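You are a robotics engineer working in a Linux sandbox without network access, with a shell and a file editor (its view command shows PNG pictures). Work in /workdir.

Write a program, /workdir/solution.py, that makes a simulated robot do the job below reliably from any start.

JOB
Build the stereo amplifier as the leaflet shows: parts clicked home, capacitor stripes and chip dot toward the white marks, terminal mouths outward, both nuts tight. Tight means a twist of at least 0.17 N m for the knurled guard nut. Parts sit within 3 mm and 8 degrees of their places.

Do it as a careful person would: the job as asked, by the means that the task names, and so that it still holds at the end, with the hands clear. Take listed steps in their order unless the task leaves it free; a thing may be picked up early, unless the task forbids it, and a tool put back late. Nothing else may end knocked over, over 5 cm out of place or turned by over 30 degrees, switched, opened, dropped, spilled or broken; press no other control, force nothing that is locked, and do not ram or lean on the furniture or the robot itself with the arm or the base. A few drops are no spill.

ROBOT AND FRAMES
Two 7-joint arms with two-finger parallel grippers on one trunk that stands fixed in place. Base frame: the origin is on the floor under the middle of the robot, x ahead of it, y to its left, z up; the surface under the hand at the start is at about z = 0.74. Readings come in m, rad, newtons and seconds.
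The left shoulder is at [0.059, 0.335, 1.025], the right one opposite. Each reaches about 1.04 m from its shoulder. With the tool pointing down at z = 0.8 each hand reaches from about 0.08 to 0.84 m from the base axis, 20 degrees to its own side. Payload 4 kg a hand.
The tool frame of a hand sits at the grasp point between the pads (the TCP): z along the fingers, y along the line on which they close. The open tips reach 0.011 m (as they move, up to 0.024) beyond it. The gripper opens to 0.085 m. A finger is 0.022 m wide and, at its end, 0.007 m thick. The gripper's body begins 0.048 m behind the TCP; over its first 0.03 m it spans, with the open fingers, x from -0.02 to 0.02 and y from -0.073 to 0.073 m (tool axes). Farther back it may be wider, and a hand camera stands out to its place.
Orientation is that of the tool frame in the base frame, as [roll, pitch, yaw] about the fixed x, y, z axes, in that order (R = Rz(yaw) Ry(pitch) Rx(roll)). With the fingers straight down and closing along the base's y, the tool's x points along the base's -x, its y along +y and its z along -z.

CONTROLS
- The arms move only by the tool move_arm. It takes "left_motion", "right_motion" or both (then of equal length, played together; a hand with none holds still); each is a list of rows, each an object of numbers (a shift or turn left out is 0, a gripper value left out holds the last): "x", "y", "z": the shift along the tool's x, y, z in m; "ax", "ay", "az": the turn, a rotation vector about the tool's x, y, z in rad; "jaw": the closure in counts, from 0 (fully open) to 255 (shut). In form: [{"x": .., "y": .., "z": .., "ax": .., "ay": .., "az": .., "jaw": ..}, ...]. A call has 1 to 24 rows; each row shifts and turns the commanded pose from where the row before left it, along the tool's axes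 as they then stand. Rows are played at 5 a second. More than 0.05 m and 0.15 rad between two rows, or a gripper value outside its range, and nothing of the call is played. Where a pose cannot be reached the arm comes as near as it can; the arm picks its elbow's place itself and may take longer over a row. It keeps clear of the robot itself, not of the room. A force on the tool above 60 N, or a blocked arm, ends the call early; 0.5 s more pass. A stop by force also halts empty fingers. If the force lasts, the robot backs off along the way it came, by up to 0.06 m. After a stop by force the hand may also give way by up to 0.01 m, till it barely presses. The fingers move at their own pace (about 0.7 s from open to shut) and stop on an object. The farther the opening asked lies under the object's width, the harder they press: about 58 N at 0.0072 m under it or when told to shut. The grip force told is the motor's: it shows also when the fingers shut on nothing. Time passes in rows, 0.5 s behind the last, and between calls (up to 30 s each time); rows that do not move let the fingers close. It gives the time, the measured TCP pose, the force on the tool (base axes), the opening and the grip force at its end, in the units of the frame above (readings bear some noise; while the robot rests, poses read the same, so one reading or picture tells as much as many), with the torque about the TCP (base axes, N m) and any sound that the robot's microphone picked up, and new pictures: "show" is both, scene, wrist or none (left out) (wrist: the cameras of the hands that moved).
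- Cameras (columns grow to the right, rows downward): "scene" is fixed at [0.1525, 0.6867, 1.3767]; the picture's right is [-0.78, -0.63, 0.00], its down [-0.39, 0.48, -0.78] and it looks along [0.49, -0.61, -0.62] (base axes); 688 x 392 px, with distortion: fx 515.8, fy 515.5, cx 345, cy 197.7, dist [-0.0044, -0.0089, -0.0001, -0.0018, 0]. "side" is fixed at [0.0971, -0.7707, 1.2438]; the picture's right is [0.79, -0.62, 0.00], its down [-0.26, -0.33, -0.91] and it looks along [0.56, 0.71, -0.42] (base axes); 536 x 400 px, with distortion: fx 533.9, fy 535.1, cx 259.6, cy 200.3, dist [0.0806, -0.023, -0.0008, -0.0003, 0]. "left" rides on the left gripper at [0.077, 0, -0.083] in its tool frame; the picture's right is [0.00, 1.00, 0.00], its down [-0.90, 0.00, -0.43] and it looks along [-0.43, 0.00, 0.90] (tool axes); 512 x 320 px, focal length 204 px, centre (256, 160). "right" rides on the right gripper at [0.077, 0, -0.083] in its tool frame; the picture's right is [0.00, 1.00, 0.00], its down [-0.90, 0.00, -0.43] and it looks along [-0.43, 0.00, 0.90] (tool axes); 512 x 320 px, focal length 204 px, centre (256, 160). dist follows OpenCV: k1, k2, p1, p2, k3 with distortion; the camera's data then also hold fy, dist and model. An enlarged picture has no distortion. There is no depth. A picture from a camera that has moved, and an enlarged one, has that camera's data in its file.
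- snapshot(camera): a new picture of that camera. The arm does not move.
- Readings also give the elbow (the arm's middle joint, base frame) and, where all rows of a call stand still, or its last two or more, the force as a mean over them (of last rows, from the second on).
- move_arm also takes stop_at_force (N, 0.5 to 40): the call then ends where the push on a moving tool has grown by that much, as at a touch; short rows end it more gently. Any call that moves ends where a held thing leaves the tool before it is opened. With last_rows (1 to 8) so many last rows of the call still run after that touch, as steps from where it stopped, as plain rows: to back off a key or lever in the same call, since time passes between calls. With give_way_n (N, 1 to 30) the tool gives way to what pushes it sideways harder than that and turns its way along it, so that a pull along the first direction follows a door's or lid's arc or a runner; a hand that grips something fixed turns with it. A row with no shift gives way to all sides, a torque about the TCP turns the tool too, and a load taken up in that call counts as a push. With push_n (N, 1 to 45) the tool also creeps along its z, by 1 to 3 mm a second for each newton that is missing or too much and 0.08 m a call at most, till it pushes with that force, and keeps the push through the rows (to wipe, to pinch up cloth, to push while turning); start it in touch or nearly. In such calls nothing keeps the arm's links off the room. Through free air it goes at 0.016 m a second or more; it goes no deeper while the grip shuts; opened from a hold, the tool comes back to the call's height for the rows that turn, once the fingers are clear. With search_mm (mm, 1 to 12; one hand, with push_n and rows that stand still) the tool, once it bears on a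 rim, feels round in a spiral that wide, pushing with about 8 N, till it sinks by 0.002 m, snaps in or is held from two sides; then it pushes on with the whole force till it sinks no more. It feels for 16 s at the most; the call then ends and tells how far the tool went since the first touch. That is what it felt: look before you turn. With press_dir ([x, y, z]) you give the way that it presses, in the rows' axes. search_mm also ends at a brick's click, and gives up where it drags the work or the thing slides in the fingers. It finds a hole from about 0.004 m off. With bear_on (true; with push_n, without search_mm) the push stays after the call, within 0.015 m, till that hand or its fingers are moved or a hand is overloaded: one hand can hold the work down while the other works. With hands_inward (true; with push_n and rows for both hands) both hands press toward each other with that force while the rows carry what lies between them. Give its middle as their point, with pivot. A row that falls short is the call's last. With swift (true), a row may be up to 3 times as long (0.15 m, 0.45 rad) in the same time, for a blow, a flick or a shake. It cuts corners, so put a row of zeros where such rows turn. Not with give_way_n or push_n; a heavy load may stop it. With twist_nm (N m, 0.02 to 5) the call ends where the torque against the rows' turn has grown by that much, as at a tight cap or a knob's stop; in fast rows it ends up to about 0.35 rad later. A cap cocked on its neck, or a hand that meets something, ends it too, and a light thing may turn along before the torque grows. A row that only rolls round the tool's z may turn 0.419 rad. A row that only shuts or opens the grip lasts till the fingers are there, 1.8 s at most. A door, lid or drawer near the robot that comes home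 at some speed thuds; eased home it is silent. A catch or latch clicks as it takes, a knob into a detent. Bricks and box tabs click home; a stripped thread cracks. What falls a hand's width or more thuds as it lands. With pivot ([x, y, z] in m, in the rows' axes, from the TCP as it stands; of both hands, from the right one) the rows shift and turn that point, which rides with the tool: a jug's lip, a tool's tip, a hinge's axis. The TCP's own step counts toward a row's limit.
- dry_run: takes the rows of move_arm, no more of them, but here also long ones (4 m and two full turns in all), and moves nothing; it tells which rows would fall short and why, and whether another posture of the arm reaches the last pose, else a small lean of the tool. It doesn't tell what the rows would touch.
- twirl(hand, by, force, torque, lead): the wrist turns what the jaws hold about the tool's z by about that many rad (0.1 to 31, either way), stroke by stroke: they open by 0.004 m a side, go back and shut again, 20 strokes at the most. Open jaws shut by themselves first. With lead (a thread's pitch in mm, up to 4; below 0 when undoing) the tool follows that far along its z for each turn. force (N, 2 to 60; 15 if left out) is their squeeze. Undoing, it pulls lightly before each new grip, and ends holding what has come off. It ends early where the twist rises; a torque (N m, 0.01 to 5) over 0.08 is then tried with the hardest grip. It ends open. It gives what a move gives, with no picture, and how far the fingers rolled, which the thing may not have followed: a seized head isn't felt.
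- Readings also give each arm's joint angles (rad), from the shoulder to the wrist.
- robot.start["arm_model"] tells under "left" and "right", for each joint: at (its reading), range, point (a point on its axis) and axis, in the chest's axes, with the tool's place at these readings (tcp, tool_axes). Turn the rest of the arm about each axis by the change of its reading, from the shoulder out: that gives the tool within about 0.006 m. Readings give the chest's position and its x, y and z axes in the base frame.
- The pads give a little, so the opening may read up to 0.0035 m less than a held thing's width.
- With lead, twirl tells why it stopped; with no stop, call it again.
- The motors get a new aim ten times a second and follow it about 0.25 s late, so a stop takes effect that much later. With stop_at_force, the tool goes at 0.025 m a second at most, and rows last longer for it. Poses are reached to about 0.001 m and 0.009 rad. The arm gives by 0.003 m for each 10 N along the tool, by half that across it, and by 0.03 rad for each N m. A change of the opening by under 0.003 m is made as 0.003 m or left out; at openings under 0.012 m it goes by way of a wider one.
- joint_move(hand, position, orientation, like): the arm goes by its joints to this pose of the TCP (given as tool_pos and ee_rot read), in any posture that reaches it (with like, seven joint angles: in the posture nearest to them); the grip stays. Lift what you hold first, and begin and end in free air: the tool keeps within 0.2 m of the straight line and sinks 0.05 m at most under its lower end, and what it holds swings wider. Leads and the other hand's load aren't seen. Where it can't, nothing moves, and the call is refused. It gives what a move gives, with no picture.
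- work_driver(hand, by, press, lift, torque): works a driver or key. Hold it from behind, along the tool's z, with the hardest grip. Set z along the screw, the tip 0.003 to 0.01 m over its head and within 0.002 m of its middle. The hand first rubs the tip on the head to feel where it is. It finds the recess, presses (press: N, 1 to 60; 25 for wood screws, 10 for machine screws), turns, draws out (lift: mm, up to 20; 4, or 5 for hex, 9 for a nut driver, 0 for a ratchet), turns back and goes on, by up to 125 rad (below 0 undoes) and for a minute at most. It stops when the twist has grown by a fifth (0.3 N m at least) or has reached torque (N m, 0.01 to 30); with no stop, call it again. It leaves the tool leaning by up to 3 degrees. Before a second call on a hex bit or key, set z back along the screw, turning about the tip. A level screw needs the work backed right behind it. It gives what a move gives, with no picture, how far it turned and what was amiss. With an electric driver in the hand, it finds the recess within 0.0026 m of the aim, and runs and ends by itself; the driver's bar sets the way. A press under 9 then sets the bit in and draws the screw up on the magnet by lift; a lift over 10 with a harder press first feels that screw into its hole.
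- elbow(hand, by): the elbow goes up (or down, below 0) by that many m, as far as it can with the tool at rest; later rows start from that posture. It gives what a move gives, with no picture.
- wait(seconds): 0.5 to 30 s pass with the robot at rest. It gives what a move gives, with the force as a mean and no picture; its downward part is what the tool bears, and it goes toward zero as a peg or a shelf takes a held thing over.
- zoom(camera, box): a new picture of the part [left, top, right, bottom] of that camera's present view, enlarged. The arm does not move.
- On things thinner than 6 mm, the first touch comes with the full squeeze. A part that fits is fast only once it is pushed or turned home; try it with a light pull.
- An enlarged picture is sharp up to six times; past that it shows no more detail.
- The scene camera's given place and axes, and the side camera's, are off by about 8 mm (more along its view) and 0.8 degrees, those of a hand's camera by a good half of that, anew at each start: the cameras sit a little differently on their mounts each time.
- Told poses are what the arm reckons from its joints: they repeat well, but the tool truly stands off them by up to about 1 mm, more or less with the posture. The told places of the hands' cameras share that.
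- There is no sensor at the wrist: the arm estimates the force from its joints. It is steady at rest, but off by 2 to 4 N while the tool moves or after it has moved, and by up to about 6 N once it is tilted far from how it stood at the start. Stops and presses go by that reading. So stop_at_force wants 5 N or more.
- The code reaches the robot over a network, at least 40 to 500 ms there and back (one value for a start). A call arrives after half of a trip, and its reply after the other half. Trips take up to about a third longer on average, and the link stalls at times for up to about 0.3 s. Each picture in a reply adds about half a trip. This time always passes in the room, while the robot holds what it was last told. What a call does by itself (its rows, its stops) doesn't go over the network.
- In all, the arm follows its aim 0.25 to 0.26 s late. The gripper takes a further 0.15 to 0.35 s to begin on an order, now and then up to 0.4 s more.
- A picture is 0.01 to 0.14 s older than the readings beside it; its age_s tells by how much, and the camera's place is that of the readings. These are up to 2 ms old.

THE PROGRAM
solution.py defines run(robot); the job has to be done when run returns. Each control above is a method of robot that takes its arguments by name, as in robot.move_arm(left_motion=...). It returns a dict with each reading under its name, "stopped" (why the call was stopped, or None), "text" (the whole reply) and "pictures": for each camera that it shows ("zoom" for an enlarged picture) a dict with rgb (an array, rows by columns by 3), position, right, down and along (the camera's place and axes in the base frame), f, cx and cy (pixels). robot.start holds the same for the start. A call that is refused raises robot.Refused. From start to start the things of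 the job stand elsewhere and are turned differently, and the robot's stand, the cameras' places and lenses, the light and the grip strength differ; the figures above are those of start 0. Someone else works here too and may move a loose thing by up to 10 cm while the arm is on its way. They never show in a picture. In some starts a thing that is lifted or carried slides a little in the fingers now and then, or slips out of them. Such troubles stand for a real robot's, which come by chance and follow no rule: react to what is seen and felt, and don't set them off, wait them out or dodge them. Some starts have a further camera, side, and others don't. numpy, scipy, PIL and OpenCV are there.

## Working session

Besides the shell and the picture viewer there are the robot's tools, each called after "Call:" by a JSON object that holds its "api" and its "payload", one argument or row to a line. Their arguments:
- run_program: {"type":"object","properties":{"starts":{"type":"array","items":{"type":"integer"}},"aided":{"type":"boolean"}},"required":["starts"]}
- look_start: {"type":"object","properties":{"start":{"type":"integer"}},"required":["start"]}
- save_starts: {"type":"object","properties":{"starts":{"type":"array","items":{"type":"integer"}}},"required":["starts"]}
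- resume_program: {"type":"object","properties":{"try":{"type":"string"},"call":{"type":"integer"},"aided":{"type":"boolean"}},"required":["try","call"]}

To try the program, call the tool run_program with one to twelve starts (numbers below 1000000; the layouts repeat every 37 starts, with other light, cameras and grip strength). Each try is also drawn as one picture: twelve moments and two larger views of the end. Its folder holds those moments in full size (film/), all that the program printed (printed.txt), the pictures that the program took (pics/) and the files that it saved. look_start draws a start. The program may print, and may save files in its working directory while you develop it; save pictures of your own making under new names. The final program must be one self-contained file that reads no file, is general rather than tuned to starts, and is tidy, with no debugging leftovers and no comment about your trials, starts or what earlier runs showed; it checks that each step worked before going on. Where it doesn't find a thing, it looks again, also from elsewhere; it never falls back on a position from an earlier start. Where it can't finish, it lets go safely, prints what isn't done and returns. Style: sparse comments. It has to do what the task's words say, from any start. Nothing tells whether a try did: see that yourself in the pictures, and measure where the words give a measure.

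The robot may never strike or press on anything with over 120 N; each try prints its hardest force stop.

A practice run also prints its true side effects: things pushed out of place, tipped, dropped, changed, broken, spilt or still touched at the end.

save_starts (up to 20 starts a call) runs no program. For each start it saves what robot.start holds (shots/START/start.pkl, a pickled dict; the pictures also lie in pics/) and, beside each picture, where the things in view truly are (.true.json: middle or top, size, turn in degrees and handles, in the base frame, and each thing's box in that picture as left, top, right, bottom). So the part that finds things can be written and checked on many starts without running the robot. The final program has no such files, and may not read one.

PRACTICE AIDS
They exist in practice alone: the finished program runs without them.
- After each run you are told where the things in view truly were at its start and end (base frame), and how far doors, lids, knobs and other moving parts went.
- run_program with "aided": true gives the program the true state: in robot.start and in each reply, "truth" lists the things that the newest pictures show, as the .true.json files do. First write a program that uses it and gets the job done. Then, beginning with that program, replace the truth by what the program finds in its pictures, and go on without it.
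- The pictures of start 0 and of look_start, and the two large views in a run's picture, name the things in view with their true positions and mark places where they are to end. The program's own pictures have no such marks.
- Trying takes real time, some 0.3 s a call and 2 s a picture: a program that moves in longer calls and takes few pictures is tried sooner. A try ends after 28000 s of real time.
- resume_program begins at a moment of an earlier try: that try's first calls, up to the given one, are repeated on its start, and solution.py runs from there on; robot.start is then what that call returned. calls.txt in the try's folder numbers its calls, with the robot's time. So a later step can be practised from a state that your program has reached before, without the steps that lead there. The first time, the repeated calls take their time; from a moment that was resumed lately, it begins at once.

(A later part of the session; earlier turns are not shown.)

```bash
cd /workdir; cat src/a_geometry.py src/b_shapes.py
```

```text
"""Builds the stereo amplifier of the leaflet with two arms and their hand cameras."""
import functools
import itertools
from collections import namedtuple

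import cv2
import numpy as np
from scipy.optimize import least_squares
from scipy.spatial.transform import Rotation

MM = 1e-3
DEG = np.pi / 180
EX, EY, EZ = np.eye(3)
HANDS = ("left", "right")


# ---------------------------------------------------------------- geometry

def unit(v):
    return v / np.maximum(np.linalg.norm(v, axis=-1, keepdims=True), 1e-12)


def turn(vector):
    return cv2.Rodrigues(np.asarray(vector, float))[0]


def turn_vector(R):
    return Rotation.from_matrix(R).as_rotvec()


def turn_onto(a, b):
    """The shortest turn that takes direction a to direction b."""
    axis = np.cross(a, b)
    if np.linalg.norm(axis) < 1e-9:
        axis = np.cross(a, EX if abs(a[0]) < 0.9 else EY)
    return turn(unit(axis) * angle(a, b))


def angle(a, b):
    return float(np.arccos(np.clip(np.dot(unit(a), unit(b)), -1, 1)))


def frame(R=np.eye(3), p=(0, 0, 0)):
    T = np.zeros(np.broadcast_shapes(np.shape(R)[:-2], np.shape(p)[:-1]) + (4, 4))
    T[..., :3, :3], T[..., :3, 3], T[..., 3, 3] = R, p, 1
    return T


def inverse(T):
    return frame(T[:3, :3].T, -T[:3, :3].T @ T[:3, 3])


def apply(T, points):
    """The points under a pose, or under each of a stack of poses."""
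    return np.asarray(points) @ np.swapaxes(T[..., :3, :3], -1, -2) + (T[:3, 3] if T.ndim == 2 else T[:, None, :3, 3])


def shifted(T, shift):
    return frame(T[..., :3, :3], T[..., :3, 3] + shift)


def nudged(T, step):
    """T after a shift step[:3] and a turn step[3:] in its own axes."""
    return T @ frame(turn(step[3:]), step[:3])


def gap(A, B):
    """The step that takes A to B, as nudged() wants it."""
    D = inverse(A) @ B
    return np.r_[D[:3, 3], turn_vector(D[:3, :3])]


def spin(yaw):
    return turn(EZ * yaw)


def heading(azimuth, zenith=np.pi / 2):
    return np.array([np.cos(azimuth) * np.sin(zenith), np.sin(azimuth) * np.sin(zenith), np.cos(zenith)])


def directions(count):
    k = np.arange(count) + 0.5
    return heading(k * np.pi * (1 + 5 ** 0.5), np.arccos(1 - 2 * k / count)).T


HERE = np.eye(4)
DOWN = np.diag([-1.0, 1.0, -1.0])


def oblong(width, depth, x=0.0, y=0.0):
    return np.array([[1, -1], [1, 1], [-1, 1], [-1, -1]]) * [width / 2, depth / 2] + [x, y]


def circle(radius, x=0.0, y=0.0, corners=24):
    a = (np.arange(corners) + 0.5) * 2 * np.pi / corners
    return np.c_[np.cos(a), np.sin(a)] * radius * 2 / (1 + np.cos(np.pi / corners)) + [x, y]


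def inside(outline, points):
    """Which of the plane points lie in a convex outline."""
    side = np.roll(outline, -1, 0) - outline
    d = points[:, None] - outline
    cross = side[:, 0] * d[..., 1] - side[:, 1] * d[..., 0]
    return (cross >= 0).all(1) | (cross <= 0).all(1)


class Shape:
    """Convex solids with flat marks on them; built in mm, kept in m."""

    def __init__(self):
        self.solids, self.faces, self.marks, self.lines, self.corners = [], [], [], [], []

    def prism(self, outline, z0, z1, paint, top=None, taper=None, traced="bst"):
        """traced names the edges to look for in pictures: bottom, sides, top."""
        n = len(outline)
        low = np.c_[outline, np.full(n, z0)] * MM
        high = np.c_[outline if taper is None else taper, np.full(n, z1)] * MM
        normals = unit(np.cross(np.roll(low, -1, 0) - low, high - low))
        for i in range(n):
            j = (i + 1) % n
            self.faces.append((np.array([low[i], low[j], high[j], high[i]]), normals[i], paint))
            if "b" in traced:
                self.lines.append((low[i], low[j], normals[i], -EZ, False))
            if "t" in traced:
                self.lines.append((high[i], high[j], normals[i], EZ, False))
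            if "s" in traced:
                self.lines.append((low[j], high[j], normals[i], normals[j], n > 8))
        self.faces += [(low, -EZ, paint), (high, EZ, top or paint)]
        keep = slice(None, None, 2 if n > 12 else 1)
        offsets = np.r_[(normals * low).sum(1)[keep], -z0 * MM, z1 * MM]
        self.solids.append((np.vstack([normals[keep], -EZ, EZ]), offsets - (n > 12) * 0.04 * np.ptp(low[:, 0])))
        self.corners.append(np.vstack([low, high]))
        return self

    def mark(self, outline, axis, level, paint, facing=1, traced=True):
        """A patch in the plane where coordinate `axis` equals level."""
        points = np.insert(np.asarray(outline, float), axis, level, axis=1) * MM
        normal = np.eye(3)[axis] * facing
        self.marks.append((np.delete(points, axis, 1), axis, level * MM, normal, paint))
        if traced:
            self.lines += [(a, b, normal, normal, False) for a, b in zip(points, np.roll(points, -1, 0))]
        return self

    def finish(self, spacing=1.2):
        rows = []
        for a, b, n1, n2, smooth in self.lines:
            count = max(1, int(np.linalg.norm(b - a) / (spacing * MM)))
            rows += [np.r_[a + (b - a) * (k + 0.5) / count, unit(b - a), n1, n2, smooth] for k in range(count)]
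        rows = np.array(rows).reshape(-1, 13)
        self.edge, self.tangent, self.side1, self.side2 = np.split(rows[:, :12], 4, axis=1)
        self.smooth, self.printed = rows[:, 12] > 0, (self.side1 == self.side2).all(1)
        self.hull = np.vstack(self.corners)
        self.low, self.high = self.hull.min(0), self.hull.max(0)
        self.middle = (self.low + self.high) / 2
        self.radius = np.linalg.norm(self.hull - self.middle, axis=1).max()
        return self

    def skin(self):
        """Points all over the surface, away from its edges, with their normals and paints."""
        rows = []
        for corners, normal, paint in self.faces:
            axes = np.array([unit(corners[1] - corners[0]), np.cross(normal, unit(corners[1] - corners[0]))])
            flat = (corners - corners.mean(0)) @ axes.T
            counts = np.maximum((np.ptp(flat, axis=0) - 2.6 * MM) // (3 * MM), 0)
            grid = np.stack(np.meshgrid(*(np.arange(-n, n + 1) * 1.5 * MM for n in counts)), -1).reshape(-1, 2)
            points = corners.mean(0) + grid[inside(flat * (1 - 1.3 * MM / np.abs(flat).max(0)).clip(0.1), grid)] @ axes
            paints = np.full(len(points), paint, object)
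            for outline, axis, level, facing, mark_paint in self.marks:
                if facing @ normal > 0.6:
                    on, middle = np.abs(points[:, axis] - level) < 3 * MM, outline.mean(0)
                    for grow, new in ((1.2 * MM, None), (-0.6 * MM, mark_paint)):
                        rim = middle + (outline - middle) * (1 + grow / np.abs(outline - middle).max(0))
                        paints[on & inside(rim, np.delete(points, axis, 1))] = new
            rows += [(point, normal, paint) for point, paint in zip(points, paints) if paint]
        return tuple(np.array(column) for column in zip(*rows))

    def hides(self, points, eye, margin=-0.1 * MM):
        """Which points the solids hide from the eye; both in the shape's frame."""
        hidden = np.zeros(len(points), bool)
        for normals, offsets in self.solids:
            start = points @ normals.T - offsets - margin
            rate = (eye - points) @ normals.T
            cut = -start / np.where(np.abs(rate) < 1e-12, 1e-12, rate)
            enter = np.where(rate < 0, cut, 0).max(1)
            leave = np.where(rate >= 0, cut, 1).min(1)
            hidden |= enter < leave
        return hidden

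    def visible_edges(self, eye):
        """Indices of the edge points seen from the eye, and which of them are outline."""
        ray = unit(eye - self.edge)
        a, b = (ray * self.side1).sum(1), (ray * self.side2).sum(1)
        outline = (a > 0) != (b > 0)
        index = np.flatnonzero(outline | ((np.minimum(a, b) > 0.08) & ~self.smooth))
        index = index[~self.hides(self.edge[index], eye)]
        return index, outline[index]


# ---------------------------------------------------------------- the hand

SHUT, WIDE = 0.0, 0.085
FINGER = 11 * MM
CAMERA = frame(np.array([[0, -0.9028, -0.43], [1, 0, 0], [0, -0.43, 0.9028]]), [0.077, 0, -0.083])


def tip_depth(opening):
    """How far the finger tips reach beyond the TCP."""
    return np.sqrt(0.05715 ** 2 - (opening / 2 - 0.006) ** 2) - 0.03285


def hand_boxes(opening):
    """Low and high corners of boxes round the hand's half on the +y side; the pad comes first."""
    t, h = tip_depth(opening) / MM, opening / 2 / MM
    boxes = np.array([
        (-11, h, t - 38, 11, h + 7.2, t), (-8, h + 7, t - 38, 8, h + 13, t - 7),
        (-19.5, h - 2, t - 52, 19.5, h + 19, t - 37), (-14, h + 10, t - 62, 14, h + 31, t - 42),
        (-20, -1, -95, 20, max(62, h + 31), t - 60), (-38, -1, -160, 38, 43, -88),
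        (-45, -1, -330, 45, 45, -150), (70, -1, -114, 108, 17, -76), (38, -1, -125, 80, 8, -92),
        (-60, -1, -122, -38, 18, -80), (38, -1, -185, 88, 47, -142)]) * MM
    return boxes[:, :3], boxes[:, 3:]


@functools.lru_cache(None)
def hand_points(millimetres):
    """Points along the fingers' edges, and over the rest of the hand, at that opening."""
    clouds = []
    for k, (low, high) in enumerate(zip(*hand_boxes(millimetres * MM))):
        spacing = (3.2 if k < 2 else 15 if high[2] > -0.14 else 22) * MM
        axes = [np.linspace(a, b, int((b - a) / spacing) + 2) for a, b in zip(low, high)]
        grid = np.stack(np.meshgrid(*axes), -1).reshape(-1, 3)
        faces = ((grid == low) | (grid == high)).sum(1)
        grid = grid[(faces > (k < 2)) & (grid[:, 1] > 0)]
        clouds.append(np.vstack([grid, grid * [1, -1, 1]]))
    return np.vstack(clouds[:2]), np.vstack(clouds[2:])


def hand_screen(opening):
    """What of the hand can get before its own camera."""
    shape = Shape()
    for low, high in list(zip(*hand_boxes(opening)))[:5]:
        (x, y, _), (width, depth, _) = (low + high) / 2 / MM, (high - low) / MM
        for side in (1, -1):
            shape.prism(oblong(width, depth, x, side * y), low[2] / MM, high[2] / MM, "black", traced="")
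    return shape


def pad_shape(opening):
    """The pads' light front faces and far edges, on which a hand camera is calibrated."""
    shape, t, h = Shape(), tip_depth(opening) / MM, opening / 2 / MM
    for side in (1, -1):
        shape.mark(oblong(5.05, 34, side * (h + 4.0), t - 20.2), 0, 11, "grey")
        shape.lines.append((*np.array([[-11, side * h, t - 5], [-11, side * h, t - 36]]) * MM, EX, EX, False))
    shape.corners.append(np.zeros((1, 3)))
    return shape.finish(1.0)


# ---------------------------------------------------------------- the kit, in mm from the middle of the board's face

BOARD_SIZE = 150, 216
TABLE, MAT = -28 * MM, -20 * MM
POSTS, POST_TOP = ((48, 97), (48, -97)), 59
PINS, PIN_TOP = ((48, 22), (48, -22)), 26
SHAFTS, SHAFT_TOP = ((-50, 75), (-50, 25), (-50, -31)), 17
SOCKETS = (
    (48, 61, 28.1, 28.1, 5.8), (48, -61, 28.1, 28.1, 5.8), (48, 0, 21.2, 25.1, 5.8),
    (0, 43, 22.1, 22.1, 5.8), (0, -41, 22.1, 22.1, 5.8), (0, 1, 20.7, 24.0, 5.8),
    (0, -89.4, 25.5, 19.7, 5.8), (-50, -89.4, 25.5, 19.7, 5.8), (0, 85, 10.5, 24.1, 10))


def board_shape():
    shape = Shape().prism(oblong(*BOARD_SIZE), -1.6, 0, "blue", traced="t")
    for x, y, width, depth, height in SOCKETS:
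        shape.prism(oblong(width, depth, x, y), 0, height, "black")
    for x, y in ((31, 61), (31, -61), (34.5, 0)):
        shape.mark(oblong(4.6, 12.5, x, y), 2, 0.3, "white")
    for k in range(17):
        shape.mark(oblong(2.2, 3.4, -30.2, 85.1 - 8.52 * k), 2, 0.6, "white")
    for x, y in SHAFTS:
        shape.prism(oblong(12.7, 11.7, x, y), 0, 5.6, "silver", traced="t")
        shape.prism(circle(3, x, y, 12), 5.6, SHAFT_TOP, "silver", traced="s")
    for spots, radius, top in ((POSTS, 2.2, POST_TOP), (PINS, 1.5, PIN_TOP)):
        for x, y in spots:
            shape.prism(circle(radius, x, y, 12), 0, top, "silver", traced="s")
    return shape.finish(1.5)


BOARD = board_shape()
BOARD_RIM = Shape().prism(oblong(*BOARD_SIZE), -1.6, 0, "blue", traced="t").finish(2.5)


def fixture_shape():
    """What else belongs on the mat: chassis, transformer, leads, rails and holders."""
    shape = Shape()
    for outline, top in (
            (oblong(160, 318, 0, 46), -9), (circle(37.5, 0, 163), 26), (circle(6, 0, 163, 8), 30), (oblong(26, 30, -16, 114), 12),
            (oblong(56, 11, 135, 106), -8), (oblong(56, 11, 135, -14), -8), (oblong(12, 27, 35, 381), -8),
            *((circle(2.2, 114, y, 8), -7) for y in (-170, -230, -290)), (circle(5, 163, 403, 8), -19.5)):
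        shape.prism(outline, MAT / MM, top, "grey", traced="")
    return shape.finish()


def leaflet_shape():
    """A wedge from the leaflet's foot to the wall, traced on the sheet's rim."""
    shape = Shape().prism(oblong(180, 421, 90), 0, 258, "white", taper=oblong(30, 421, 165), traced="")
    rim, normal, _ = shape.faces[2]
    shape.lines += [(a, b, normal, normal, False) for a, b in zip(rim, np.roll(rim, -1, 0))]
    return shape.finish(6)


FIXTURES, LEAFLET = fixture_shape(), leaflet_shape()
MAT_SHAPE = Shape().prism(oblong(270, 738, 40, 46), TABLE / MM, MAT / MM, "mat").finish(4)
WALL, SHELF = 0.375, 0.56


def capacitor_shape():
    shape = Shape().prism(oblong(22.75, 22.75), 0, 3.4, "plain").prism(circle(10.4), 3.4, 7.9, None, traced="")
    shape.prism(circle(11), 7.9, 33.4, "dark", "glossy", traced="st").mark(circle(8.85), 2, 33.8, "glossy")
    for normal in (heading(151.5 * DEG), heading(208.5 * DEG)):
        shape.lines.append(((11.1 * normal + 8 * EZ) * MM, (11.1 * normal + 33 * EZ) * MM, normal, normal, False))
    shape.mark(oblong(10.5, 25.8, 0, 20.8), 0, -10.5, "pale", -1, traced=False)
    shape.mark(oblong(6, 9, -7, 21.3), 0, 9, "glossy", traced=False)
    return shape.mark(oblong(12, 9, 3, 21.3), 1, -9.5, "rough", -1, traced=False).finish()


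def chip_shape():
    shape = Shape().prism(oblong(15.55, 19.6), 0, 12.15, "plain")
    for side in (1, -1):
        shape.mark(oblong(14, 7, 0, 4.5), 1, side * 10, "rough", side, traced=False)
    return shape.mark(oblong(8.4, 16.2, 2.15), 2, 12.45, "glossy").mark(circle(2.05, -5.2, 0, 12), 2, 12.45, None).finish()


def terminal_shape():
    shape = Shape().prism(oblong(19.6, 13.65), 0, 17.6, "plain")
    for x in (-5, 5):
        shape.mark(oblong(6, 6.5, x, 11.1), 1, -7.15, "glossy", -1).mark(circle(2.8, x, 0, 12), 2, 18.1, None)
    return shape.finish()


def fuse_shape():
    shape = Shape().prism(oblong(4.8, 18.6), 6.3, 18.45, "plain", "glossy")
    for y in (-4.6, 4.6):
        shape.prism(oblong(0.8, 5, 0, y), 0, 6.3, None, traced="bs")
    return shape.finish()


def sink_shape():
    shape = Shape().prism(oblong(29.6, 54), 0, 4.2, "glossy")
    for k in range(8):
        shape.prism(oblong(29.6, 1.35, 0, (k - 3.5) * 4.38), 4.2, 22.1, "glossy", traced="st")
    for y in (-22.1, 22.1):
        shape.mark(circle(2.25, 0, y, 12), 2, 4.2, None)
    return shape.finish(2)


def plate_shape():
    shape = Shape().prism(oblong(46, 218), 0, 5, "glossy")
    for y, radius in ((-97, 2.8), (97, 2.8), (-32, 5), (-16, 5), (0, 5), (16, 5), (32, 5)):
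        shape.mark(circle(radius, 0, y, 12), 2, 5, None)
    return shape.finish(2)


def lettered_box(width, depth, height, letters):
    shape = Shape().prism(oblong(width, depth), 0, height, "plain", "glossy")
    return shape.mark(oblong(*letters), 2, height, "rough", traced=False).finish()


def bored(shape, radius, bottom, top=None):
    shape.mark(circle(radius, corners=12), 2, bottom, None, -1)
    return (shape if top is None else shape.mark(circle(radius, corners=12), 2, top, None)).finish()


def sleeve_shape():
    return bored(Shape().prism(circle(6.5), 0, 41.3, "plain"), 2.8, 0, 41.3)


def nut_shape():
    shape = Shape().prism(circle(6.15), 0, 4.05, "glossy", traced="bs").prism(circle(10.75), 4.05, 12.5, "glossy")
    return bored(shape, 2.85, 0, 12.5)


def knob_shape(radius, height):
    shape = Shape().prism(circle(radius), 0, height - 1.2, "glossy")
    return bored(shape.prism(circle(radius), height - 1.2, height, None, "plain", circle(radius - 0.95), "t"), 3, 0)


# Two faces of a block on which the pads can close along an axis; the pads stay above the floor.
Side = namedtuple("Side", "axis section bottom top floor", defaults=[-np.inf])


def box_sides(width, depth, bottom, top):
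    return [Side(axis, (width, depth), bottom, top) for axis in range(3)]


def barrel_side(diameter, bottom, top, axis=0, floor=-np.inf):
    return Side(axis, np.roll([diameter, 3], axis), bottom, top, floor)


class Kind:
    """A kind of part.

    It looks alike every 1/folds of a turn about its z; round ones have 0 folds. It may be put down with one of
    the ups pointing up, and put in its place by a hand that leans by so many degrees.
    """

    def __init__(self, name, shape, folds, tint, places, sides, ups=None, lean=60, reversible=False):
        self.name, self.shape, self.folds, self.tint, self.reversible = name, shape, folds, np.array(tint), reversible
        self.places = [frame(p=np.array(place) * MM) for place in places]
        self.sides, self.ups, self.lean = sides, FACES if ups is None else ups, lean * DEG

    def twins(self):
        """The moves that leave the part looking the same."""
        folds, middle = self.folds or 24, self.shape.middle
        turns = [spin(2 * np.pi * k / folds) @ flip for flip in (np.eye(3), DOWN)[:1 + self.reversible] for k in range(folds)]
        return np.array([frame(R, middle - R @ middle) for R in turns])

    def turns(self, ups, step):
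        """The orientations in which one of the directions of the part points up."""
        kept, turns = [], []
        for up in ups:
            if not kept or (self.twins[:, :3, :3] @ up @ np.transpose(kept)).max() < np.cos(0.7 * step):
                kept.append(up)
                span = 2 * np.pi if abs(up[2]) < 0.999 else 2 * np.pi / self.folds if self.folds else 0
                turns += [spin(yaw) @ turn_onto(up, EZ) for yaw in np.linspace(0, span, int(span / step) + 1, endpoint=False)]
        return turns

    def rests(self):
        return self.turns(FACES, 2.4 * MM / self.shape.radius)

    def tilts(self):
        return self.turns(directions(130), max(3.6 * MM / self.shape.radius, 0.19))

    def twin_near(self, pose, other):
        """The same pose of the part, told so that it differs least from the other."""
        poses = pose @ self.twins
        pose = poses[(poses[:, :3, :3] * other[:3, :3]).sum((1, 2)).argmax()]
        if not self.folds:
            D = pose[:3, :3].T @ other[:3, :3]
            pose = pose @ frame(spin(np.arctan2(D[1, 0] - D[0, 1], D[0, 0] + D[1, 1])))
        return pose

    def alike(self, A, B, shift, tilt):
        if np.linalg.norm(apply(A, self.shape.middle) - apply(B, self.shape.middle)) > shift:
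            return False
        return (self.twin_near(A, B)[:3, :3] * B[:3, :3]).sum() > 1 + 2 * np.cos(tilt)


NEUTRAL = 0, -0.06
UPRIGHT, SIDES = [EZ], [EX, EY, -EX, -EY]
FACES = [*UPRIGHT, *SIDES, -EZ]
RELAY = Kind("relay", lettered_box(15.15, 18.65, 15.1, (9, 15)), 2, (-0.5, 0.28), [(0, 1, 1)], box_sides(15.5, 19, 0, 15.5))
FUSE = Kind("fuse", fuse_shape(), 2, (1.26, -0.1), [(0, 85, 3)], box_sides(5, 19, 6.3, 18.5)[:2], [EX])
CHIP = Kind("chip", chip_shape(), 1, NEUTRAL, [(48, 0, 1)], box_sides(16, 20, 0, 12.3))
TERMINAL = Kind("terminal", terminal_shape(), 1, (-0.62, -0.51), [(0, -89.4, 1), (-50, -89.4, 1)], box_sides(20, 14, 0, 18))
CHOKE = Kind("choke", lettered_box(16.65, 16.65, 13.5, (6, 6)), 4, NEUTRAL, [(0, 43, 1), (0, -41, 1)], box_sides(17, 17, 0, 14)[1:])
CAPACITOR = Kind("capacitor", capacitor_shape(), 1, NEUTRAL, [(48, 61, 1), (48, -61, 1)],
                 [barrel_side(22, 8, 33.4, axis, floor=4.5) for axis in (0, 1)], UPRIGHT + SIDES)
SINK = Kind("heat sink", sink_shape(), 2, (0.48, -0.94), [(48, 0, 13.5)],
            [Side(0, (30, 32), 0, 22), Side(1, (30, 32), 5, 22, floor=5.5)], UPRIGHT + [EX], lean=30)
SLEEVE = Kind("sleeve", sleeve_shape(), 0, NEUTRAL, [(x, y, 0) for x, y in POSTS], [barrel_side(13, 0, 41.3)], [EZ, EY],
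              lean=40, reversible=True)
PLATE = Kind("guard plate", plate_shape(), 2, (0.7, -0.9), [(48, 0, 42)], [Side(0, (46, 150), 0, 5)], [], lean=30)
NUT = Kind("nut", nut_shape(), 0, (0.2, -0.84), [(x, y, 47) for x, y in POSTS], [barrel_side(22, 4, 12.5)], [EZ, EY], lean=0)
VOLUME = Kind("volume knob", knob_shape(14.6, 18.5), 0, NEUTRAL, [(*SHAFTS[2], 7)], [barrel_side(29.6, 0, 17)], [EZ, EY], lean=20)
TONE = Kind("tone knob", knob_shape(10.5, 16.7), 0, NEUTRAL, [(x, y, 7) for x, y in SHAFTS[:2]], [barrel_side(21, 0, 15.5)],
            [EZ, EY], lean=20)
KIT = RELAY, FUSE, CHIP, TERMINAL, CHOKE, CAPACITOR, SINK, SLEEVE, PLATE, NUT, VOLUME, TONE
```

```bash
cd /workdir; cat src/c_fit.py src/d_bench.py
```

```text
# ---------------------------------------------------------------- pictures and edge fits

class View:
    """A picture of a hand camera, with the place that the camera was told to have."""

    def __init__(self, picture, hand=None, opening=None):
        self.rgb = np.asarray(picture["rgb"])
        self.f = float(picture["f"])
        self.centre = np.array([picture["cx"], picture["cy"]]) - 0.5
        self.size = np.array(self.rgb.shape[1::-1])
        axes = np.stack([picture["right"], picture["down"], picture["along"]], 1)
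        self.told = frame(Rotation.from_matrix(axes).as_matrix(), picture["position"])
        self.pose = self.told
        self.hand, self.opening = hand, opening
        self.screens = []

    def slopes(self):
        """The picture's slopes to the right and downward, in units of the faintest edge that counts."""
        image = cv2.GaussianBlur(self.rgb.astype(np.float32), (0, 0), 0.9)
        gx, gy = (cv2.Sobel(image, -1, dx, 1 - dx, scale=1 / 8) for dx in (1, 0))
        grain = np.median(np.sqrt((gx * gx + gy * gy).sum(2)))
        faint = float(max(1.3 * grain, 0.011 * np.percentile(image, 75), 0.25))
        return gx / faint, gy / faint

    def ridges(self):
        """The strength of the picture's edges along their crests, and the direction across them."""
        gx, gy = self.slopes
        xx, yy, xy = (cv2.GaussianBlur((a * b).sum(2), (0, 0), 0.8) for a, b in ((gx, gx), (gy, gy), (gx, gy)))
        direction, size = 0.5 * np.arctan2(2 * xy, xx - yy), np.hypot(2 * xy, xx - yy)
        pixels = np.stack(np.meshgrid(*map(np.arange, self.size)), -1)
        step = np.stack([np.cos(direction), np.sin(direction)], -1)
        crest = size >= np.maximum(sample(size, pixels + step), sample(size, pixels - step))
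        return crest * size / (size + 1.2), direction

    def bold(self):
        """Near 1 where the picture has a bold edge, as at print."""
        light = cv2.GaussianBlur(self.rgb.astype(np.float32).mean(2), (0, 0), 0.9)
        slope = np.hypot(*(cv2.Sobel(light, -1, dx, 1 - dx, scale=1 / 8) for dx in (1, 0)))
        ratio = (slope / np.maximum(0.07 * cv2.GaussianBlur(light, (0, 0), 4), 5 * np.median(slope) + 0.1)) ** 3
        return ratio / (1 + ratio)

    def project(self, points):
        local = (np.asarray(points) - self.pose[:3, 3]) @ self.pose[:3, :3]
        return self.centre + self.f * local[..., :2] / np.maximum(local[..., 2:], 1e-3)

    def onto_level(self, pixels, z):
        pixels = np.asarray(pixels, float)
        rays = np.concatenate([(pixels - self.centre) / self.f, np.ones_like(pixels[..., :1])], -1) @ self.pose[:3, :3].T
        return self.pose[:3, 3] + rays * (z - self.pose[2, 3]) / np.minimum(rays[..., 2:], -1e-3)

    def scale(self, point):
        """Pixels per metre at a point."""
        return self.f / max((point - self.pose[:3, 3]) @ self.pose[:3, 2], 1e-3)

    def shows(self, points, border=3, screens=()):
        """Which points lie in the picture with no known thing before them."""
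        pixels = self.project(points)
        seen = ((pixels > border) & (pixels < self.size - 1 - border)).all(-1)
        for shape, pose in [*self.screens, *screens]:
            back = inverse(pose)
            seen[seen] = ~shape.hides(apply(back, points[seen]), apply(back, self.pose[:3, 3]), 0.3 * MM)
        return seen

    def silhouette(self, shape, pose=HERE, grow=0):
        mask = np.zeros(self.size[::-1], np.uint8)
        for corners in shape.corners:
            local = apply(inverse(self.pose) @ pose, corners)
            near = local[:, 2] < 0.02
            a, b = (local[pick].reshape(-1, 3) for pick in np.meshgrid(np.flatnonzero(near), np.flatnonzero(~near)))
            local = np.vstack([local[~near], a + (b - a) * (0.02 - a[:, 2:]) / (b[:, 2:] - a[:, 2:])])
            if len(local):
                pixels = self.centre + self.f * local[:, :2] / local[:, 2:]
                cv2.fillConvexPoly(mask, cv2.convexHull(np.rint(np.clip(pixels, -3e4, 3e4)).astype(np.int32)), 1)
        return cv2.dilate(mask, disc(grow)) > 0


def disc(radius):
    return cv2.getStructuringElement(cv2.MORPH_ELLIPSE, (2 * int(radius) + 1,) * 2)


def sample(image, pixels):
    pixels = np.asarray(pixels, np.float32)
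    return cv2.remap(image, pixels[..., 0], pixels[..., 1], cv2.INTER_LINEAR, borderMode=cv2.BORDER_REPLICATE)


class Edges:
    """The visible edge points of a shape in a view, each matched to an edge in the picture."""

    def __init__(self, view, shape, pose, reach, screens=()):
        index, outline = shape.visible_edges(apply(inverse(pose), view.pose[:3, 3]))
        seen = view.shows(apply(pose, shape.edge[index]), screens=screens)
        self.view, self.index, self.outline = view, index[seen], outline[seen]
        self.points = shape.edge[self.index]
        self.normals = self.found = np.zeros((0, 2))
        self.strength = self.scale = np.zeros(0)
        if len(self.points):
            self.match(pose, shape.tangent[self.index], reach)

    def match(self, pose, tangents, reach):
        view = self.view
        world = apply(pose, self.points)
        pixels = view.project(world)
        along = unit(view.project(apply(pose, self.points + tangents * 1e-4)) - pixels)
        self.normals = along @ np.array([[0.0, 1.0], [-1.0, 0.0]])
        self.scale = view.f / np.maximum((world - view.pose[:3, 3]) @ view.pose[:3, 2], 1e-2)
        span = max(2.0, reach * np.median(self.scale))
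        steps = np.arange(-np.ceil(span) - 1, np.ceil(span) + 2)
        at = pixels[:, None] + steps[:, None] * self.normals[:, None]
        gx, gy = (sum(sample(image, at + k * along[:, None]) for k in (-2, 0, 2)) / 3 for image in view.slopes)
        nx, ny = self.normals[:, 0, None, None], self.normals[:, 1, None, None]
        across = np.linalg.norm(gx * nx + gy * ny, axis=2)
        clean = np.maximum(across - np.linalg.norm(gy * nx - gx * ny, axis=2), 0)[:, 1:-1]
        before, here, after = across[:, :-2], across[:, 1:-1], across[:, 2:]
        strength = np.where((here >= before) & (here > after), clean ** 2 / (clean ** 2 + 1), 0)
        best = (strength * (35 + clean) * np.exp(-(steps[1:-1] / span) ** 2)).argmax(1)
        pick = np.arange(len(best)), best
        bend = np.minimum(before[pick] - 2 * here[pick] + after[pick], -1e-6)
        offset = steps[1:-1][best] + np.clip(0.5 * (before[pick] - after[pick]) / bend, -0.5, 0.5)
        self.found = pixels + offset[:, None] * self.normals
        self.strength = strength[pick]

    def misses(self, pose):
        """How far each matched edge lies from the shape's, in m at the shape."""
        pixels = self.view.project(apply(pose, self.points))
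        return ((self.found - pixels) * self.normals).sum(1) / self.scale

    def rates(self, pose):
        """How the edges move in the picture with a step of the shape."""
        relative = inverse(self.view.pose) @ pose
        local = apply(relative, self.points)
        way = np.c_[self.normals, -(self.normals * local[:, :2]).sum(1) / np.maximum(local[:, 2], 1e-2)]
        own = way @ relative[:3, :3]
        return np.c_[own, np.cross(self.points, own)]

    def weights(self, misses, tolerance):
        tolerance = np.maximum(tolerance, 0.6 / self.scale)
        return self.strength / (1 + (misses / tolerance) ** 2) ** 2 / (0.2 * MM) ** 2

    def support(self, pose, tolerance=0.35 * MM):
        tolerance = np.maximum(tolerance, 1.2 / self.scale)
        return self.strength * np.exp(-0.5 * (self.misses(pose) / tolerance) ** 2)


def stiffness(shift, tilt):
    return np.diag(1 / np.r_[np.broadcast_to(shift, 3), np.broadcast_to(tilt, 3)] ** 2)


Fit = namedtuple("Fit", "pose support matches")


def fit(views, shape, pose, reaches=(2, 1.2, 0.8, 0.5), prior=None, screens=(), slack=1e-6):
    """Moves the shape till its edges lie on those of the views.

    prior is (pose, stiffness); slack is about how far each camera may stand off its told place.
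    """
    offsets = np.zeros((len(views), 3))
    for reach in reaches:
        matches = [Edges(view, shape, shifted(pose, offset), reach * MM, screens) for view, offset in zip(views, offsets)]
        for tolerance in (0.8, 0.5, 0.35):
            H, g = np.eye(6 + offsets.size) / slack ** 2, np.r_[np.zeros(6), -offsets.ravel() / slack ** 2]
            H[:6, :6] = stiffness(2 * MM, 0.15)
            if prior is not None:
                H[:6, :6] += prior[1]
                g[:6] += prior[1] @ gap(pose, prior[0])
            for k, (edges, offset) in enumerate(zip(matches, offsets)):
                J, misses = edges.rates(shifted(pose, offset)), edges.misses(shifted(pose, offset))
                J, own = np.c_[J, J[:, :3] @ pose[:3, :3].T], np.r_[:6, 6 + 3 * k:9 + 3 * k]
                w = edges.weights(misses, reach * MM * tolerance)
                H[np.ix_(own, own)] += J.T @ (J * w[:, None])
                g[own] += J.T @ (w * misses)
            step = np.linalg.solve(H, g)
            pose, offsets = nudged(pose, step[:6]), offsets + step[6:].reshape(-1, 3)
    matches = [(edges, shifted(pose, offset)) for edges, offset in zip(matches, offsets)]
    support = np.concatenate([edges.support(seen) for edges, seen in matches])
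    return Fit(pose, float(support.sum() / max(len(support), 20)), matches)


# ---------------------------------------------------------------- what stands on the bench

class Relief:
    """The heights of things on a grid of 1 mm, to keep the hands clear of them."""
    CORNER, SIZE = np.array([-0.48, -0.85]), np.array([900, 1750])

    def __init__(self, heights=None):
        self.heights = np.full(self.SIZE, TABLE, np.float32) if heights is None else heights.copy()
        self.grown = {}

    def cells(self, points):
        return np.clip(np.rint((points[..., :2] - self.CORNER) / MM), 0, self.SIZE - 1).astype(np.int32)

    def cover(self, points):
        outline = cv2.convexHull(self.cells(points)[:, ::-1].copy())
        x, y, width, depth = cv2.boundingRect(outline)
        mask = cv2.fillConvexPoly(np.zeros((depth, width), np.uint8), outline - [x, y], 1) > 0
        patch = self.heights[y:y + depth, x:x + width]
        patch[mask] = np.maximum(patch[mask], points[:, 2].max())
        self.grown = {}

    def add(self, shape, pose=HERE):
        for corners in shape.corners:
            self.cover(apply(pose, corners))
        return self

    def height(self, points, margin=0):
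        """The highest thing within margin (mm) of each point."""
        if margin not in self.grown:
            self.grown[margin] = cv2.dilate(self.heights, disc(margin) if margin < 5 else np.ones((2 * margin + 1,) * 2))
        cells = self.cells(points)
        return self.grown[margin][cells[..., 0], cells[..., 1]]

    def room(self, points, margin):
        return (points[..., 2] - self.height(points, margin)).min(-1, initial=1)

    def admits(self, R, spots, opening):
        """At which of the spots the hand may stand, so turned, with its fingers close to things."""
        fingers, body = (points @ R.T for points in hand_points(round(opening / MM)))
        free = np.ones(len(spots), bool)
        for points, margin, room in ((fingers[np.argsort(fingers[:, 2])[:8]], 1, 1.1), (fingers, 1, 1.1), (body, 9, 4)):
            if free.any():
                points = points[points[:, 2] + spots[free, 2].min() < self.highest(spots[0], points) + room * MM]
                free[free] = self.room(spots[free, None] + points, margin) > room * MM
        return free

    def highest(self, spot, points):
        (x0, y0), (x1, y1) = self.cells(spot + np.array([points.min(0) - 0.06, points.max(0) + 0.06]))
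        return self.heights[x0:x1 + 1:2, y0:y1 + 1:2].max()

    def passes(self, poses, opening, load=np.zeros((0, 3))):
        """Whether the hand and its load keep well away from things."""
        fingers, body = hand_points(round(opening / MM))
        return self.room(apply(poses, np.vstack([fingers[::3], body, load])), 14) > 12 * MM

    def lets_see(self, point, eyes):
        rays = point + (eyes[:, None] - point) * np.linspace(0.05, 1, 40)[:, None]
        return self.room(rays, 3) > -1 * MM


def bare_bench(leaflet):
    relief = Relief().add(MAT_SHAPE).add(FIXTURES).add(BOARD)
    for x in np.arange(0, 180, 0.7):
        z = min(x / 150, 1) * 258 + 5
        relief.cover(apply(leaflet, np.array([[x - 2, -215, z], [x - 2, 215, z]]) * MM))
    relief.cover(np.array([[x, y, 1.0] for x in (WALL, 1) for y in (-1, 1)]))
    return relief


def grounded(kind, pose):
    """A measured pose, made level where it nearly is, and by how much it then floats over the table or the mat."""
    up = max(FACES, key=lambda face: face @ pose[2, :3])
    if not kind.folds and abs(pose[2, 2]) < 0.5:
        up = unit(pose[2, :3] * [1, 1, 0])
    if angle(up, pose[2, :3]) < 3.5 * DEG:
        R = turn_onto(pose[:3, :3] @ up, EZ) @ pose[:3, :3]
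        pose = frame(R, apply(pose, kind.shape.middle) - R @ kind.shape.middle)
    lowest = apply(pose, kind.shape.hull)[:, 2].min()
    float_by = min((lowest - level - 0.15 * MM for level in (TABLE, MAT)), key=abs)
    return pose, float_by * (abs(float_by) < 3.5 * MM)


class Thing:
    """Something on the bench. kind and pose are None till it is recognised; place is set once it is built in."""

    def __init__(self, spot, outline=None, doubt=0.0):
        self.spot, self.outline, self.doubt = spot, outline, doubt
        self.kind = self.pose = self.place = None
        self.error, self.failed = 0.0, []

    def see(self, kind, pose):
        self.kind, (self.pose, self.error) = kind, grounded(kind, pose)
        self.spot = apply(self.pose, kind.shape.middle)
        return self

    @property
    def true_pose(self):
        """The pose without the error that the arm makes in the height of the bench."""
        return shifted(self.pose, -EZ * self.error)

    def add_to(self, relief):
        if self.kind:
            relief.add(self.kind.shape, self.true_pose)
        else:
            relief.cover(np.c_[self.outline, np.full(len(self.outline), MAT + 0.044)])
```

```bash
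cd /workdir; cat src/e_arm.py src/f_survey.py
```

```text
# ---------------------------------------------------------------- the arms

class Trouble(Exception):
    """A step didn't work out; the caller looks again and tries anew."""


class OutOfReach(Trouble):
    pass


def lean_and_yaw(R):
    lean = turn_onto(-EZ, R[:, 2])
    flat = lean.T @ R @ DOWN
    return turn_vector(lean), np.arctan2(flat[1, 0], flat[0, 0])


def wrapped(a):
    return (a + np.pi) % (2 * np.pi) - np.pi


def between(A, B, share, yaw_change):
    (lean0, yaw0), (lean1, _) = lean_and_yaw(A[:3, :3]), lean_and_yaw(B[:3, :3])
    R = turn(lean0 + (lean1 - lean0) * share) @ spin(yaw0 + yaw_change * share) @ DOWN
    return frame(R, A[:3, 3] + (B[:3, 3] - A[:3, 3]) * share)


def line(A, B, yaw_change=None, pace=1.0):
    """Poses from A to B, near enough to each other to be played as rows."""
    (lean0, yaw0), (lean1, yaw1) = lean_and_yaw(A[:3, :3]), lean_and_yaw(B[:3, :3])
    change = wrapped(yaw1 - yaw0) if yaw_change is None else yaw_change
    turning = abs(change) + np.linalg.norm(lean1 - lean0)
    count = int(max(np.linalg.norm(B[:3, 3] - A[:3, 3]) / 0.04, turning / 0.14) / pace) + 1
    return [between(A, B, share, change) for share in np.arange(1, count + 1) / count]


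class Arm:
    """One arm, with its poses in the frame on which both arms agree."""
    UPPER, FORE, WRIST, SWIVEL = 0.421, 0.314, 0.3095, 0.45

    def __init__(self, robot, hand):
        self.robot, self.hand = robot, hand
        self.side = 1 if hand == "left" else -1
        start = robot.start
        self.shoulder = np.array(start["chest position"]) + np.array(start["arm_model"][hand]["point"][1])
        self.agreed, self.mount = np.eye(4), np.eye(4)
        self.note(start)
        self.aim = self.tool
        self.camera = inverse(self.tool) @ View(start["pictures"][hand]).told
        lens = start["pictures"][hand]
        self.f, self.centre = lens["f"], np.array([lens["cx"], lens["cy"]])
        self.size = np.array(lens["rgb"].shape[1::-1])
        self.asked = WIDE

    def note(self, reply):
        hand = self.hand
        self.reply = reply
        told = frame(Rotation.from_euler("xyz", reply[hand + "_ee_rot"]).as_matrix(), reply[hand + "_tool_pos"])
        self.tool = self.agreed @ told
        self.opening = reply[hand + "_gripper_width"]
        self.joints = np.array(reply[hand + "_joint angles"])
        self.elbow = np.array(reply[hand + "_elbow"])
        self.force = np.array(reply.get(hand + "_mean force", reply[hand + "_force"]))
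        return reply

    def agree(self, correction):
        self.agreed, self.shoulder = correction @ self.agreed, apply(correction, self.shoulder)
        self.tool, self.aim = correction @ self.tool, correction @ self.aim

    def elbow_circle(self, wrist):
        span = wrist - self.shoulder
        distance = np.linalg.norm(span, axis=-1)
        u = span / distance[..., None]
        up = unit(EZ - u * u[..., 2:])
        cos = np.clip((self.UPPER ** 2 + distance ** 2 - self.FORE ** 2) / (2 * self.UPPER * distance), -1, 1)
        return distance, u * cos[..., None], up, self.side * np.cross(up, u), np.sqrt(1 - cos ** 2)[..., None]

    def swivel(self):
        _, _, up, out, _ = self.elbow_circle(self.tool[:3, 3] - self.WRIST * self.tool[:3, 2])
        upper = apply(self.agreed, self.elbow) - self.shoulder
        return np.arctan2(upper @ out, upper @ up)

    def posture(self, T, swivel=SWIVEL):
        """Stretch, wrist bend, wrist roll and forearm heading for tool poses, from a plain model of the arm."""
        y, z = T[..., :3, 1], T[..., :3, 2]
        wrist = T[..., :3, 3] - self.WRIST * z
        distance, forward, up, out, sin = self.elbow_circle(wrist)
        fore = unit(wrist - self.shoulder - self.UPPER * (forward + sin * (np.cos(swivel) * up + np.sin(swivel) * out)))
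        hinge = unit(np.cross(fore, z))
        roll = wrapped(np.pi + self.side * np.arctan2((np.cross(hinge, y) * z).sum(-1), (hinge * y).sum(-1)))
        return distance, np.arccos(np.clip((fore * z).sum(-1), -1, 1)), roll

    def strain(self, T):
        """0 for a pose that is easy to take, 1 and more for one that is likely out of reach."""
        distance, bend, roll = self.posture(T)
        wrist = T[..., :3, 3] - self.WRIST * T[..., :3, 2]
        return np.max([0 * distance, (distance - 0.67) / 0.058, (0.40 - distance) / 0.08, (bend - 1.7) / 0.27,
                       (0.5 - bend) / 0.25, (np.abs(roll) - 2.5) / 0.42, (0.2 - wrist[..., 0] + self.shoulder[0]) / 0.08,
                       np.minimum(wrist[..., 2] - SHELF + 0.02, wrist[..., 0] + 0.08) / 0.02], 0)

    def rows(self, poses, start=None):
        rows, before = [], self.aim if start is None else start
        for pose in poses:
            rows.append(dict(zip(("x", "y", "z", "ax", "ay", "az"), map(float, gap(before, pose)))))
            before = pose
        return rows

    def reaches(self, poses):
        """Whether the arm can follow the poses from where it is."""
        poses = poses[::-1][::len(poses) // 24 + 1][::-1]
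        try:
            return "fall short" not in self.robot.dry_run(**{self.hand + "_motion": self.rows(poses)})["text"]
        except self.robot.Refused:
            return False

    def play(self, poses, opening=None, **options):
        """Follows the poses; gives the last reply, early if a call was stopped."""
        for first in range(0, len(poses), 24):
            part = poses[first:first + 24]
            rows = self.rows(part)
            if opening is not None and first == 0:
                self.asked = float(np.clip(opening, SHUT, WIDE))
                rows[0]["jaw"] = int(round(np.interp(self.asked, [0, 0.0088, 0.0285, 0.0525, 0.085], [255, 230, 170, 100, 0])))
            reply = self.note(self.robot.move_arm(**{self.hand + "_motion": rows}, **options))
            self.aim = part[-1]
            if reply["stopped"] or "out of reach" in reply["text"]:
                self.aim = self.tool
                break
        return reply

    def follow(self, poses, opening=None):
        reply = self.play(poses, opening)
        if reply["stopped"] or np.linalg.norm(self.tool[:3, 3] - poses[-1][:3, 3]) > 0.01:
            self.aim = self.tool
            raise Trouble(f"the {self.hand} hand didn't get where it should: {reply['stopped']}")

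    def routes(self, goal, relief, opening, load):
        """Ways to the goal: up, across at a level that clears everything, and down."""
        start = self.aim
        change = wrapped(lean_and_yaw(goal[:3, :3])[1] - lean_and_yaw(start[:3, :3])[1])
        winding = self.side * (self.joints[6] - self.posture(goal)[2])
        changes = sorted((change, change - np.copysign(2 * np.pi, change)), key=lambda c: abs(c - winding))
        middle = (start[:3, 3] + goal[:3, 3]) / 2
        easy = self.shoulder + [0.45, -0.1 * self.side, 0]
        for change, pull in itertools.product(changes, (0, 0.5, 1)):
            for rise in (0, 0.015, 0.03, 0.05, 0.075, 0.1, 0.14, 0.18):
                level = max(start[2, 3], goal[2, 3]) + rise
                first, last = (shifted(T, EZ * (level - T[2, 3])) for T in (start, goal))
                half = between(first, last, 0.5, change)
                half[:2, 3] += pull * (easy - middle)[:2]
                half[:3, :3] = turn(-pull * lean_and_yaw(half[:3, :3])[0]) @ half[:3, :3]
                across = np.array([first, *line(first, half, change / 2, 0.35), *line(half, last, change / 2, 0.35)])
                if relief.passes(across, opening, load).all():
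                    up = line(start, first) + [first] if level > start[2, 3] else []
                    down = [last] + line(last, goal) if level > goal[2, 3] else []
                    yield up + line(first, half, change / 2) + line(half, last, change / 2) + down
                    break

    def travel(self, goal, relief, load=np.zeros((0, 3)), opening=None):
        """Goes to the goal through free air."""
        for attempt in range(2):
            self.tuck_elbow(0.9 if attempt == 0 else self.SWIVEL)
            for route in self.routes(goal, relief, max(self.opening, opening or 0), load):
                if self.reaches(route):
                    return self.follow(route, opening)
        raise OutOfReach(f"the {self.hand} hand finds no way")

    def tuck_elbow(self, limit):
        swivel = self.swivel()
        if swivel > limit:
            _, _, up, _, sin = self.elbow_circle(self.tool[:3, 3] - self.WRIST * self.tool[:3, 2])
            by = self.UPPER * sin[0] * up[2] * (np.cos(self.SWIVEL) - np.cos(swivel))
            if by > 0.01:
                self.note(self.robot.elbow(hand=self.hand, by=float(by)))

    def settle(self, goal, tolerance=0.25 * MM):
        """Goes to a pose nearby and takes up what the joints' friction leaves over."""
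        self.follow(line(self.aim, goal) + [goal])
        for _ in range(3):
            miss = gap(self.tool, goal)
            if np.linalg.norm(miss[:3]) + 0.04 * np.linalg.norm(miss[3:]) < tolerance:
                break
            self.follow([nudged(self.aim, 0.8 * miss)] * 2)

    def grip(self, opening):
        return self.play([self.aim], opening)

    def rest(self, seconds=0.5):
        return self.note(self.robot.wait(seconds=seconds))

    def photo(self, point=None, width=None):
        """An enlarged picture, about `width` wide at the point; the whole picture without one."""
        if point is None:
            picture = self.robot.snapshot(camera=self.hand)["pictures"][self.hand]
        else:
            local = apply(inverse(self.tool @ self.camera @ self.mount), point)
            wide = int(np.clip(self.f * width / local[2], 88, self.size[0])) // 8 * 8
            box = np.array([wide, wide * self.size[1] // self.size[0]])
            corner = np.clip(self.centre + self.f * local[:2] / local[2] - box / 2, 0, self.size - box).astype(int)
            picture = self.robot.zoom(camera=self.hand, box=[*map(int, corner), *map(int, corner + box)])["pictures"]["zoom"]
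        view = View(picture, self.hand, self.opening)
        view.told = self.agreed @ view.told
        return self.placed(view)

    def placed(self, view):
        view.pose = view.told @ self.mount
        view.tool = view.told @ inverse(self.camera)
        view.screens = [(hand_screen(view.opening), view.tool)]
        return view


# ---------------------------------------------------------------- finding the board and the loose things

def blue_patch(view, level):
    """The pose and the sides' lengths of the largest blue patch in the view."""
    r, g, b = np.moveaxis(cv2.GaussianBlur(view.rgb, (0, 0), 1) + 4.0, 2, 0)
    mask = ((b > 1.35 * r) & (b > 1.17 * g)).astype(np.uint8)
    mask = cv2.morphologyEx(mask, cv2.MORPH_OPEN, disc(1))
    outlines = cv2.findContours(mask, cv2.RETR_EXTERNAL, cv2.CHAIN_APPROX_NONE)[0]
    if not outlines:
        return None, np.zeros(2)
    mask = cv2.drawContours(0 * mask, [max(outlines, key=cv2.contourArea)], 0, 1, -1)
    pixels = np.argwhere(cv2.morphologyEx(mask, cv2.MORPH_OPEN, disc(np.sqrt(mask.sum()) / 25)))[:, ::-1]
    if len(pixels) < 10:
        return None, np.zeros(2)
    (x, y), sides, degrees = cv2.minAreaRect(view.onto_level(pixels, level)[:, :2].astype(np.float32))
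    degrees += 90 * (sides[0] > sides[1])
    return frame(spin(((degrees + 90) % 180 - 90) * DEG), [x, y, level]), np.sort(sides)


def fit_board(view, guess):
    fits = []
    for shift in ((0, 0, 0), (3, 0, 0), (-3, 0, 0), (0, 3, 0), (0, -3, 0), (0, 0, 5), (0, 0, -5)):
        start = shifted(guess, np.array(shift) * MM)
        rough = fit([view], BOARD_RIM, start, (6, 4, 2.5), (start, stiffness(5 * MM, 0.01)))
        fits.append(fit([view], BOARD, rough.pose, (2.5, 1.5, 1, 0.6)))
        if fits[-1].support > 0.7:
            break
    return max(fits, key=lambda f: f.support)


def fit_fingers(view, camera):
    """Where the camera sees its own hand."""
    pads, view.screens = pad_shape(view.opening), []
    starts = [view.tool @ frame(p=camera[:3, :3] @ shift * MM)
              for shift in itertools.product((-8, -4, 0, 4, 8), (-8, -4, 0, 4, 8), (-10, 0, 10))]
    best = max((fit([view], pads, T, (3, 2, 1), (T, stiffness(1, 0.002))) for T in starts), key=lambda f: f.support)
    return fit([view], pads, best.pose, (1, 0.6, 0.5), (best.pose, stiffness(1, 0.004)))


def solve_mount(sightings, finger_view, fingers, mount):
    """The camera's true place on its hand, and the board's pose, that explain all sightings."""
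    def misses(x):
        X, board = nudged(mount, x[:6]), nudged(sightings[0][1].pose, x[6:])
        rows = [gap(board, view.told @ X @ inverse(view.pose) @ seen.pose) / np.repeat([0.5 * MM, 0.002], 3)
                for view, seen in sightings]
        hand = finger_view.told @ X @ inverse(finger_view.pose) @ fingers.pose
        rows.append(gap(finger_view.tool, hand) / np.repeat([0.15 * MM, 0.01], 3))
        return np.concatenate(rows + [board[:2, 2] / 0.002])

    solved = least_squares(misses, np.zeros(12), x_scale=1e-3, loss="soft_l1")
    return nudged(mount, solved.x[:6]), nudged(sightings[0][1].pose, solved.x[6:]), solved.fun


def fit_leaflet(views):
    starts = [frame(p=[x, y, TABLE + 0.002]) for x in (0.198, 0.21) for y in np.arange(0.001, 0.1, 0.015)]
    fits = [fit(views, LEAFLET, T, (10, 6, 4, 3), (T, stiffness([0.01, 0.01, 1e-4], [1e-4, 0.001, 0.01]))) for T in starts]
    return max(fits, key=lambda f: f.support)


Patch = namedtuple("Patch", "pixels width length cut tint")


def odd_patches(view, known):
    """What in the view is neither bare table, bare mat nor known."""
    scale = view.scale(view.onto_level(view.size / 2, TABLE)) * MM
    pixels = np.stack(np.meshgrid(*map(np.arange, view.size)), -1)
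    ground = view.onto_level(pixels, MAT)
    searched = (ground[..., 0] < WALL - 0.03) & (ground[..., 0] > -0.34) & (np.abs(ground[..., 1] - 0.04) < 0.72)
    for shape, pose in [*known, *view.screens]:
        searched &= ~view.silhouette(shape, pose, 4.5 * scale)
    beyond = (np.abs(ground - MAT_SHAPE.middle) - MAT_SHAPE.high + MAT_SHAPE.middle)[..., :2]
    inner, outer = beyond.max(2) < -0.007, ~view.silhouette(MAT_SHAPE, HERE, 5.5 * scale)
    image = cv2.GaussianBlur(view.rgb.astype(np.float32), (0, 0), 0.8 * scale) + 3
    light = image.mean(2)
    tint = np.log(image / light[..., None])
    sharp = light - cv2.GaussianBlur(light, (0, 0), 1.8 * scale)
    slopes = np.stack([cv2.Sobel(sharp, -1, dx, 1 - dx, scale=scale / 8) for dx in (1, 0)], -1)
    along_rim = unit(view.project(ground + np.eye(3)[beyond.argmin(2)] * MM) - pixels)
    slope = np.linalg.norm(slopes, axis=2)
    slope = np.where(inner | outer, slope, np.abs((slopes * along_rim).sum(2)) - 0.25 * cv2.dilate(slope, disc(3)))
    stain = np.zeros_like(light)
    for region in (searched & inner, searched & outer):
        if region.any():
            stain[region] = np.linalg.norm(tint[region] - np.median(tint[region], 0), axis=1)
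    odd = searched & ((stain > 0.12 + 5 / light) | (slope > 0.006 * light + 3 * np.median(slope)))
    odd = cv2.morphologyEx(odd.astype(np.uint8), cv2.MORPH_CLOSE, disc(5 * scale))
    border = cv2.erode(searched.astype(np.uint8), disc(2), borderValue=0) == 0
    patches = []
    for outline in cv2.findContours(odd, cv2.RETR_EXTERNAL, cv2.CHAIN_APPROX_NONE)[0]:
        width, length = np.sort(cv2.minAreaRect(outline)[1]) / scale
        if width > 9:
            mask = cv2.drawContours(0 * odd, [cv2.convexHull(outline) if length < 80 else outline], 0, 1, -1) > 0
            patches.append(Patch(pixels[mask], width, length, border[mask].any(), np.median(stain[mask])))
    return patches
```

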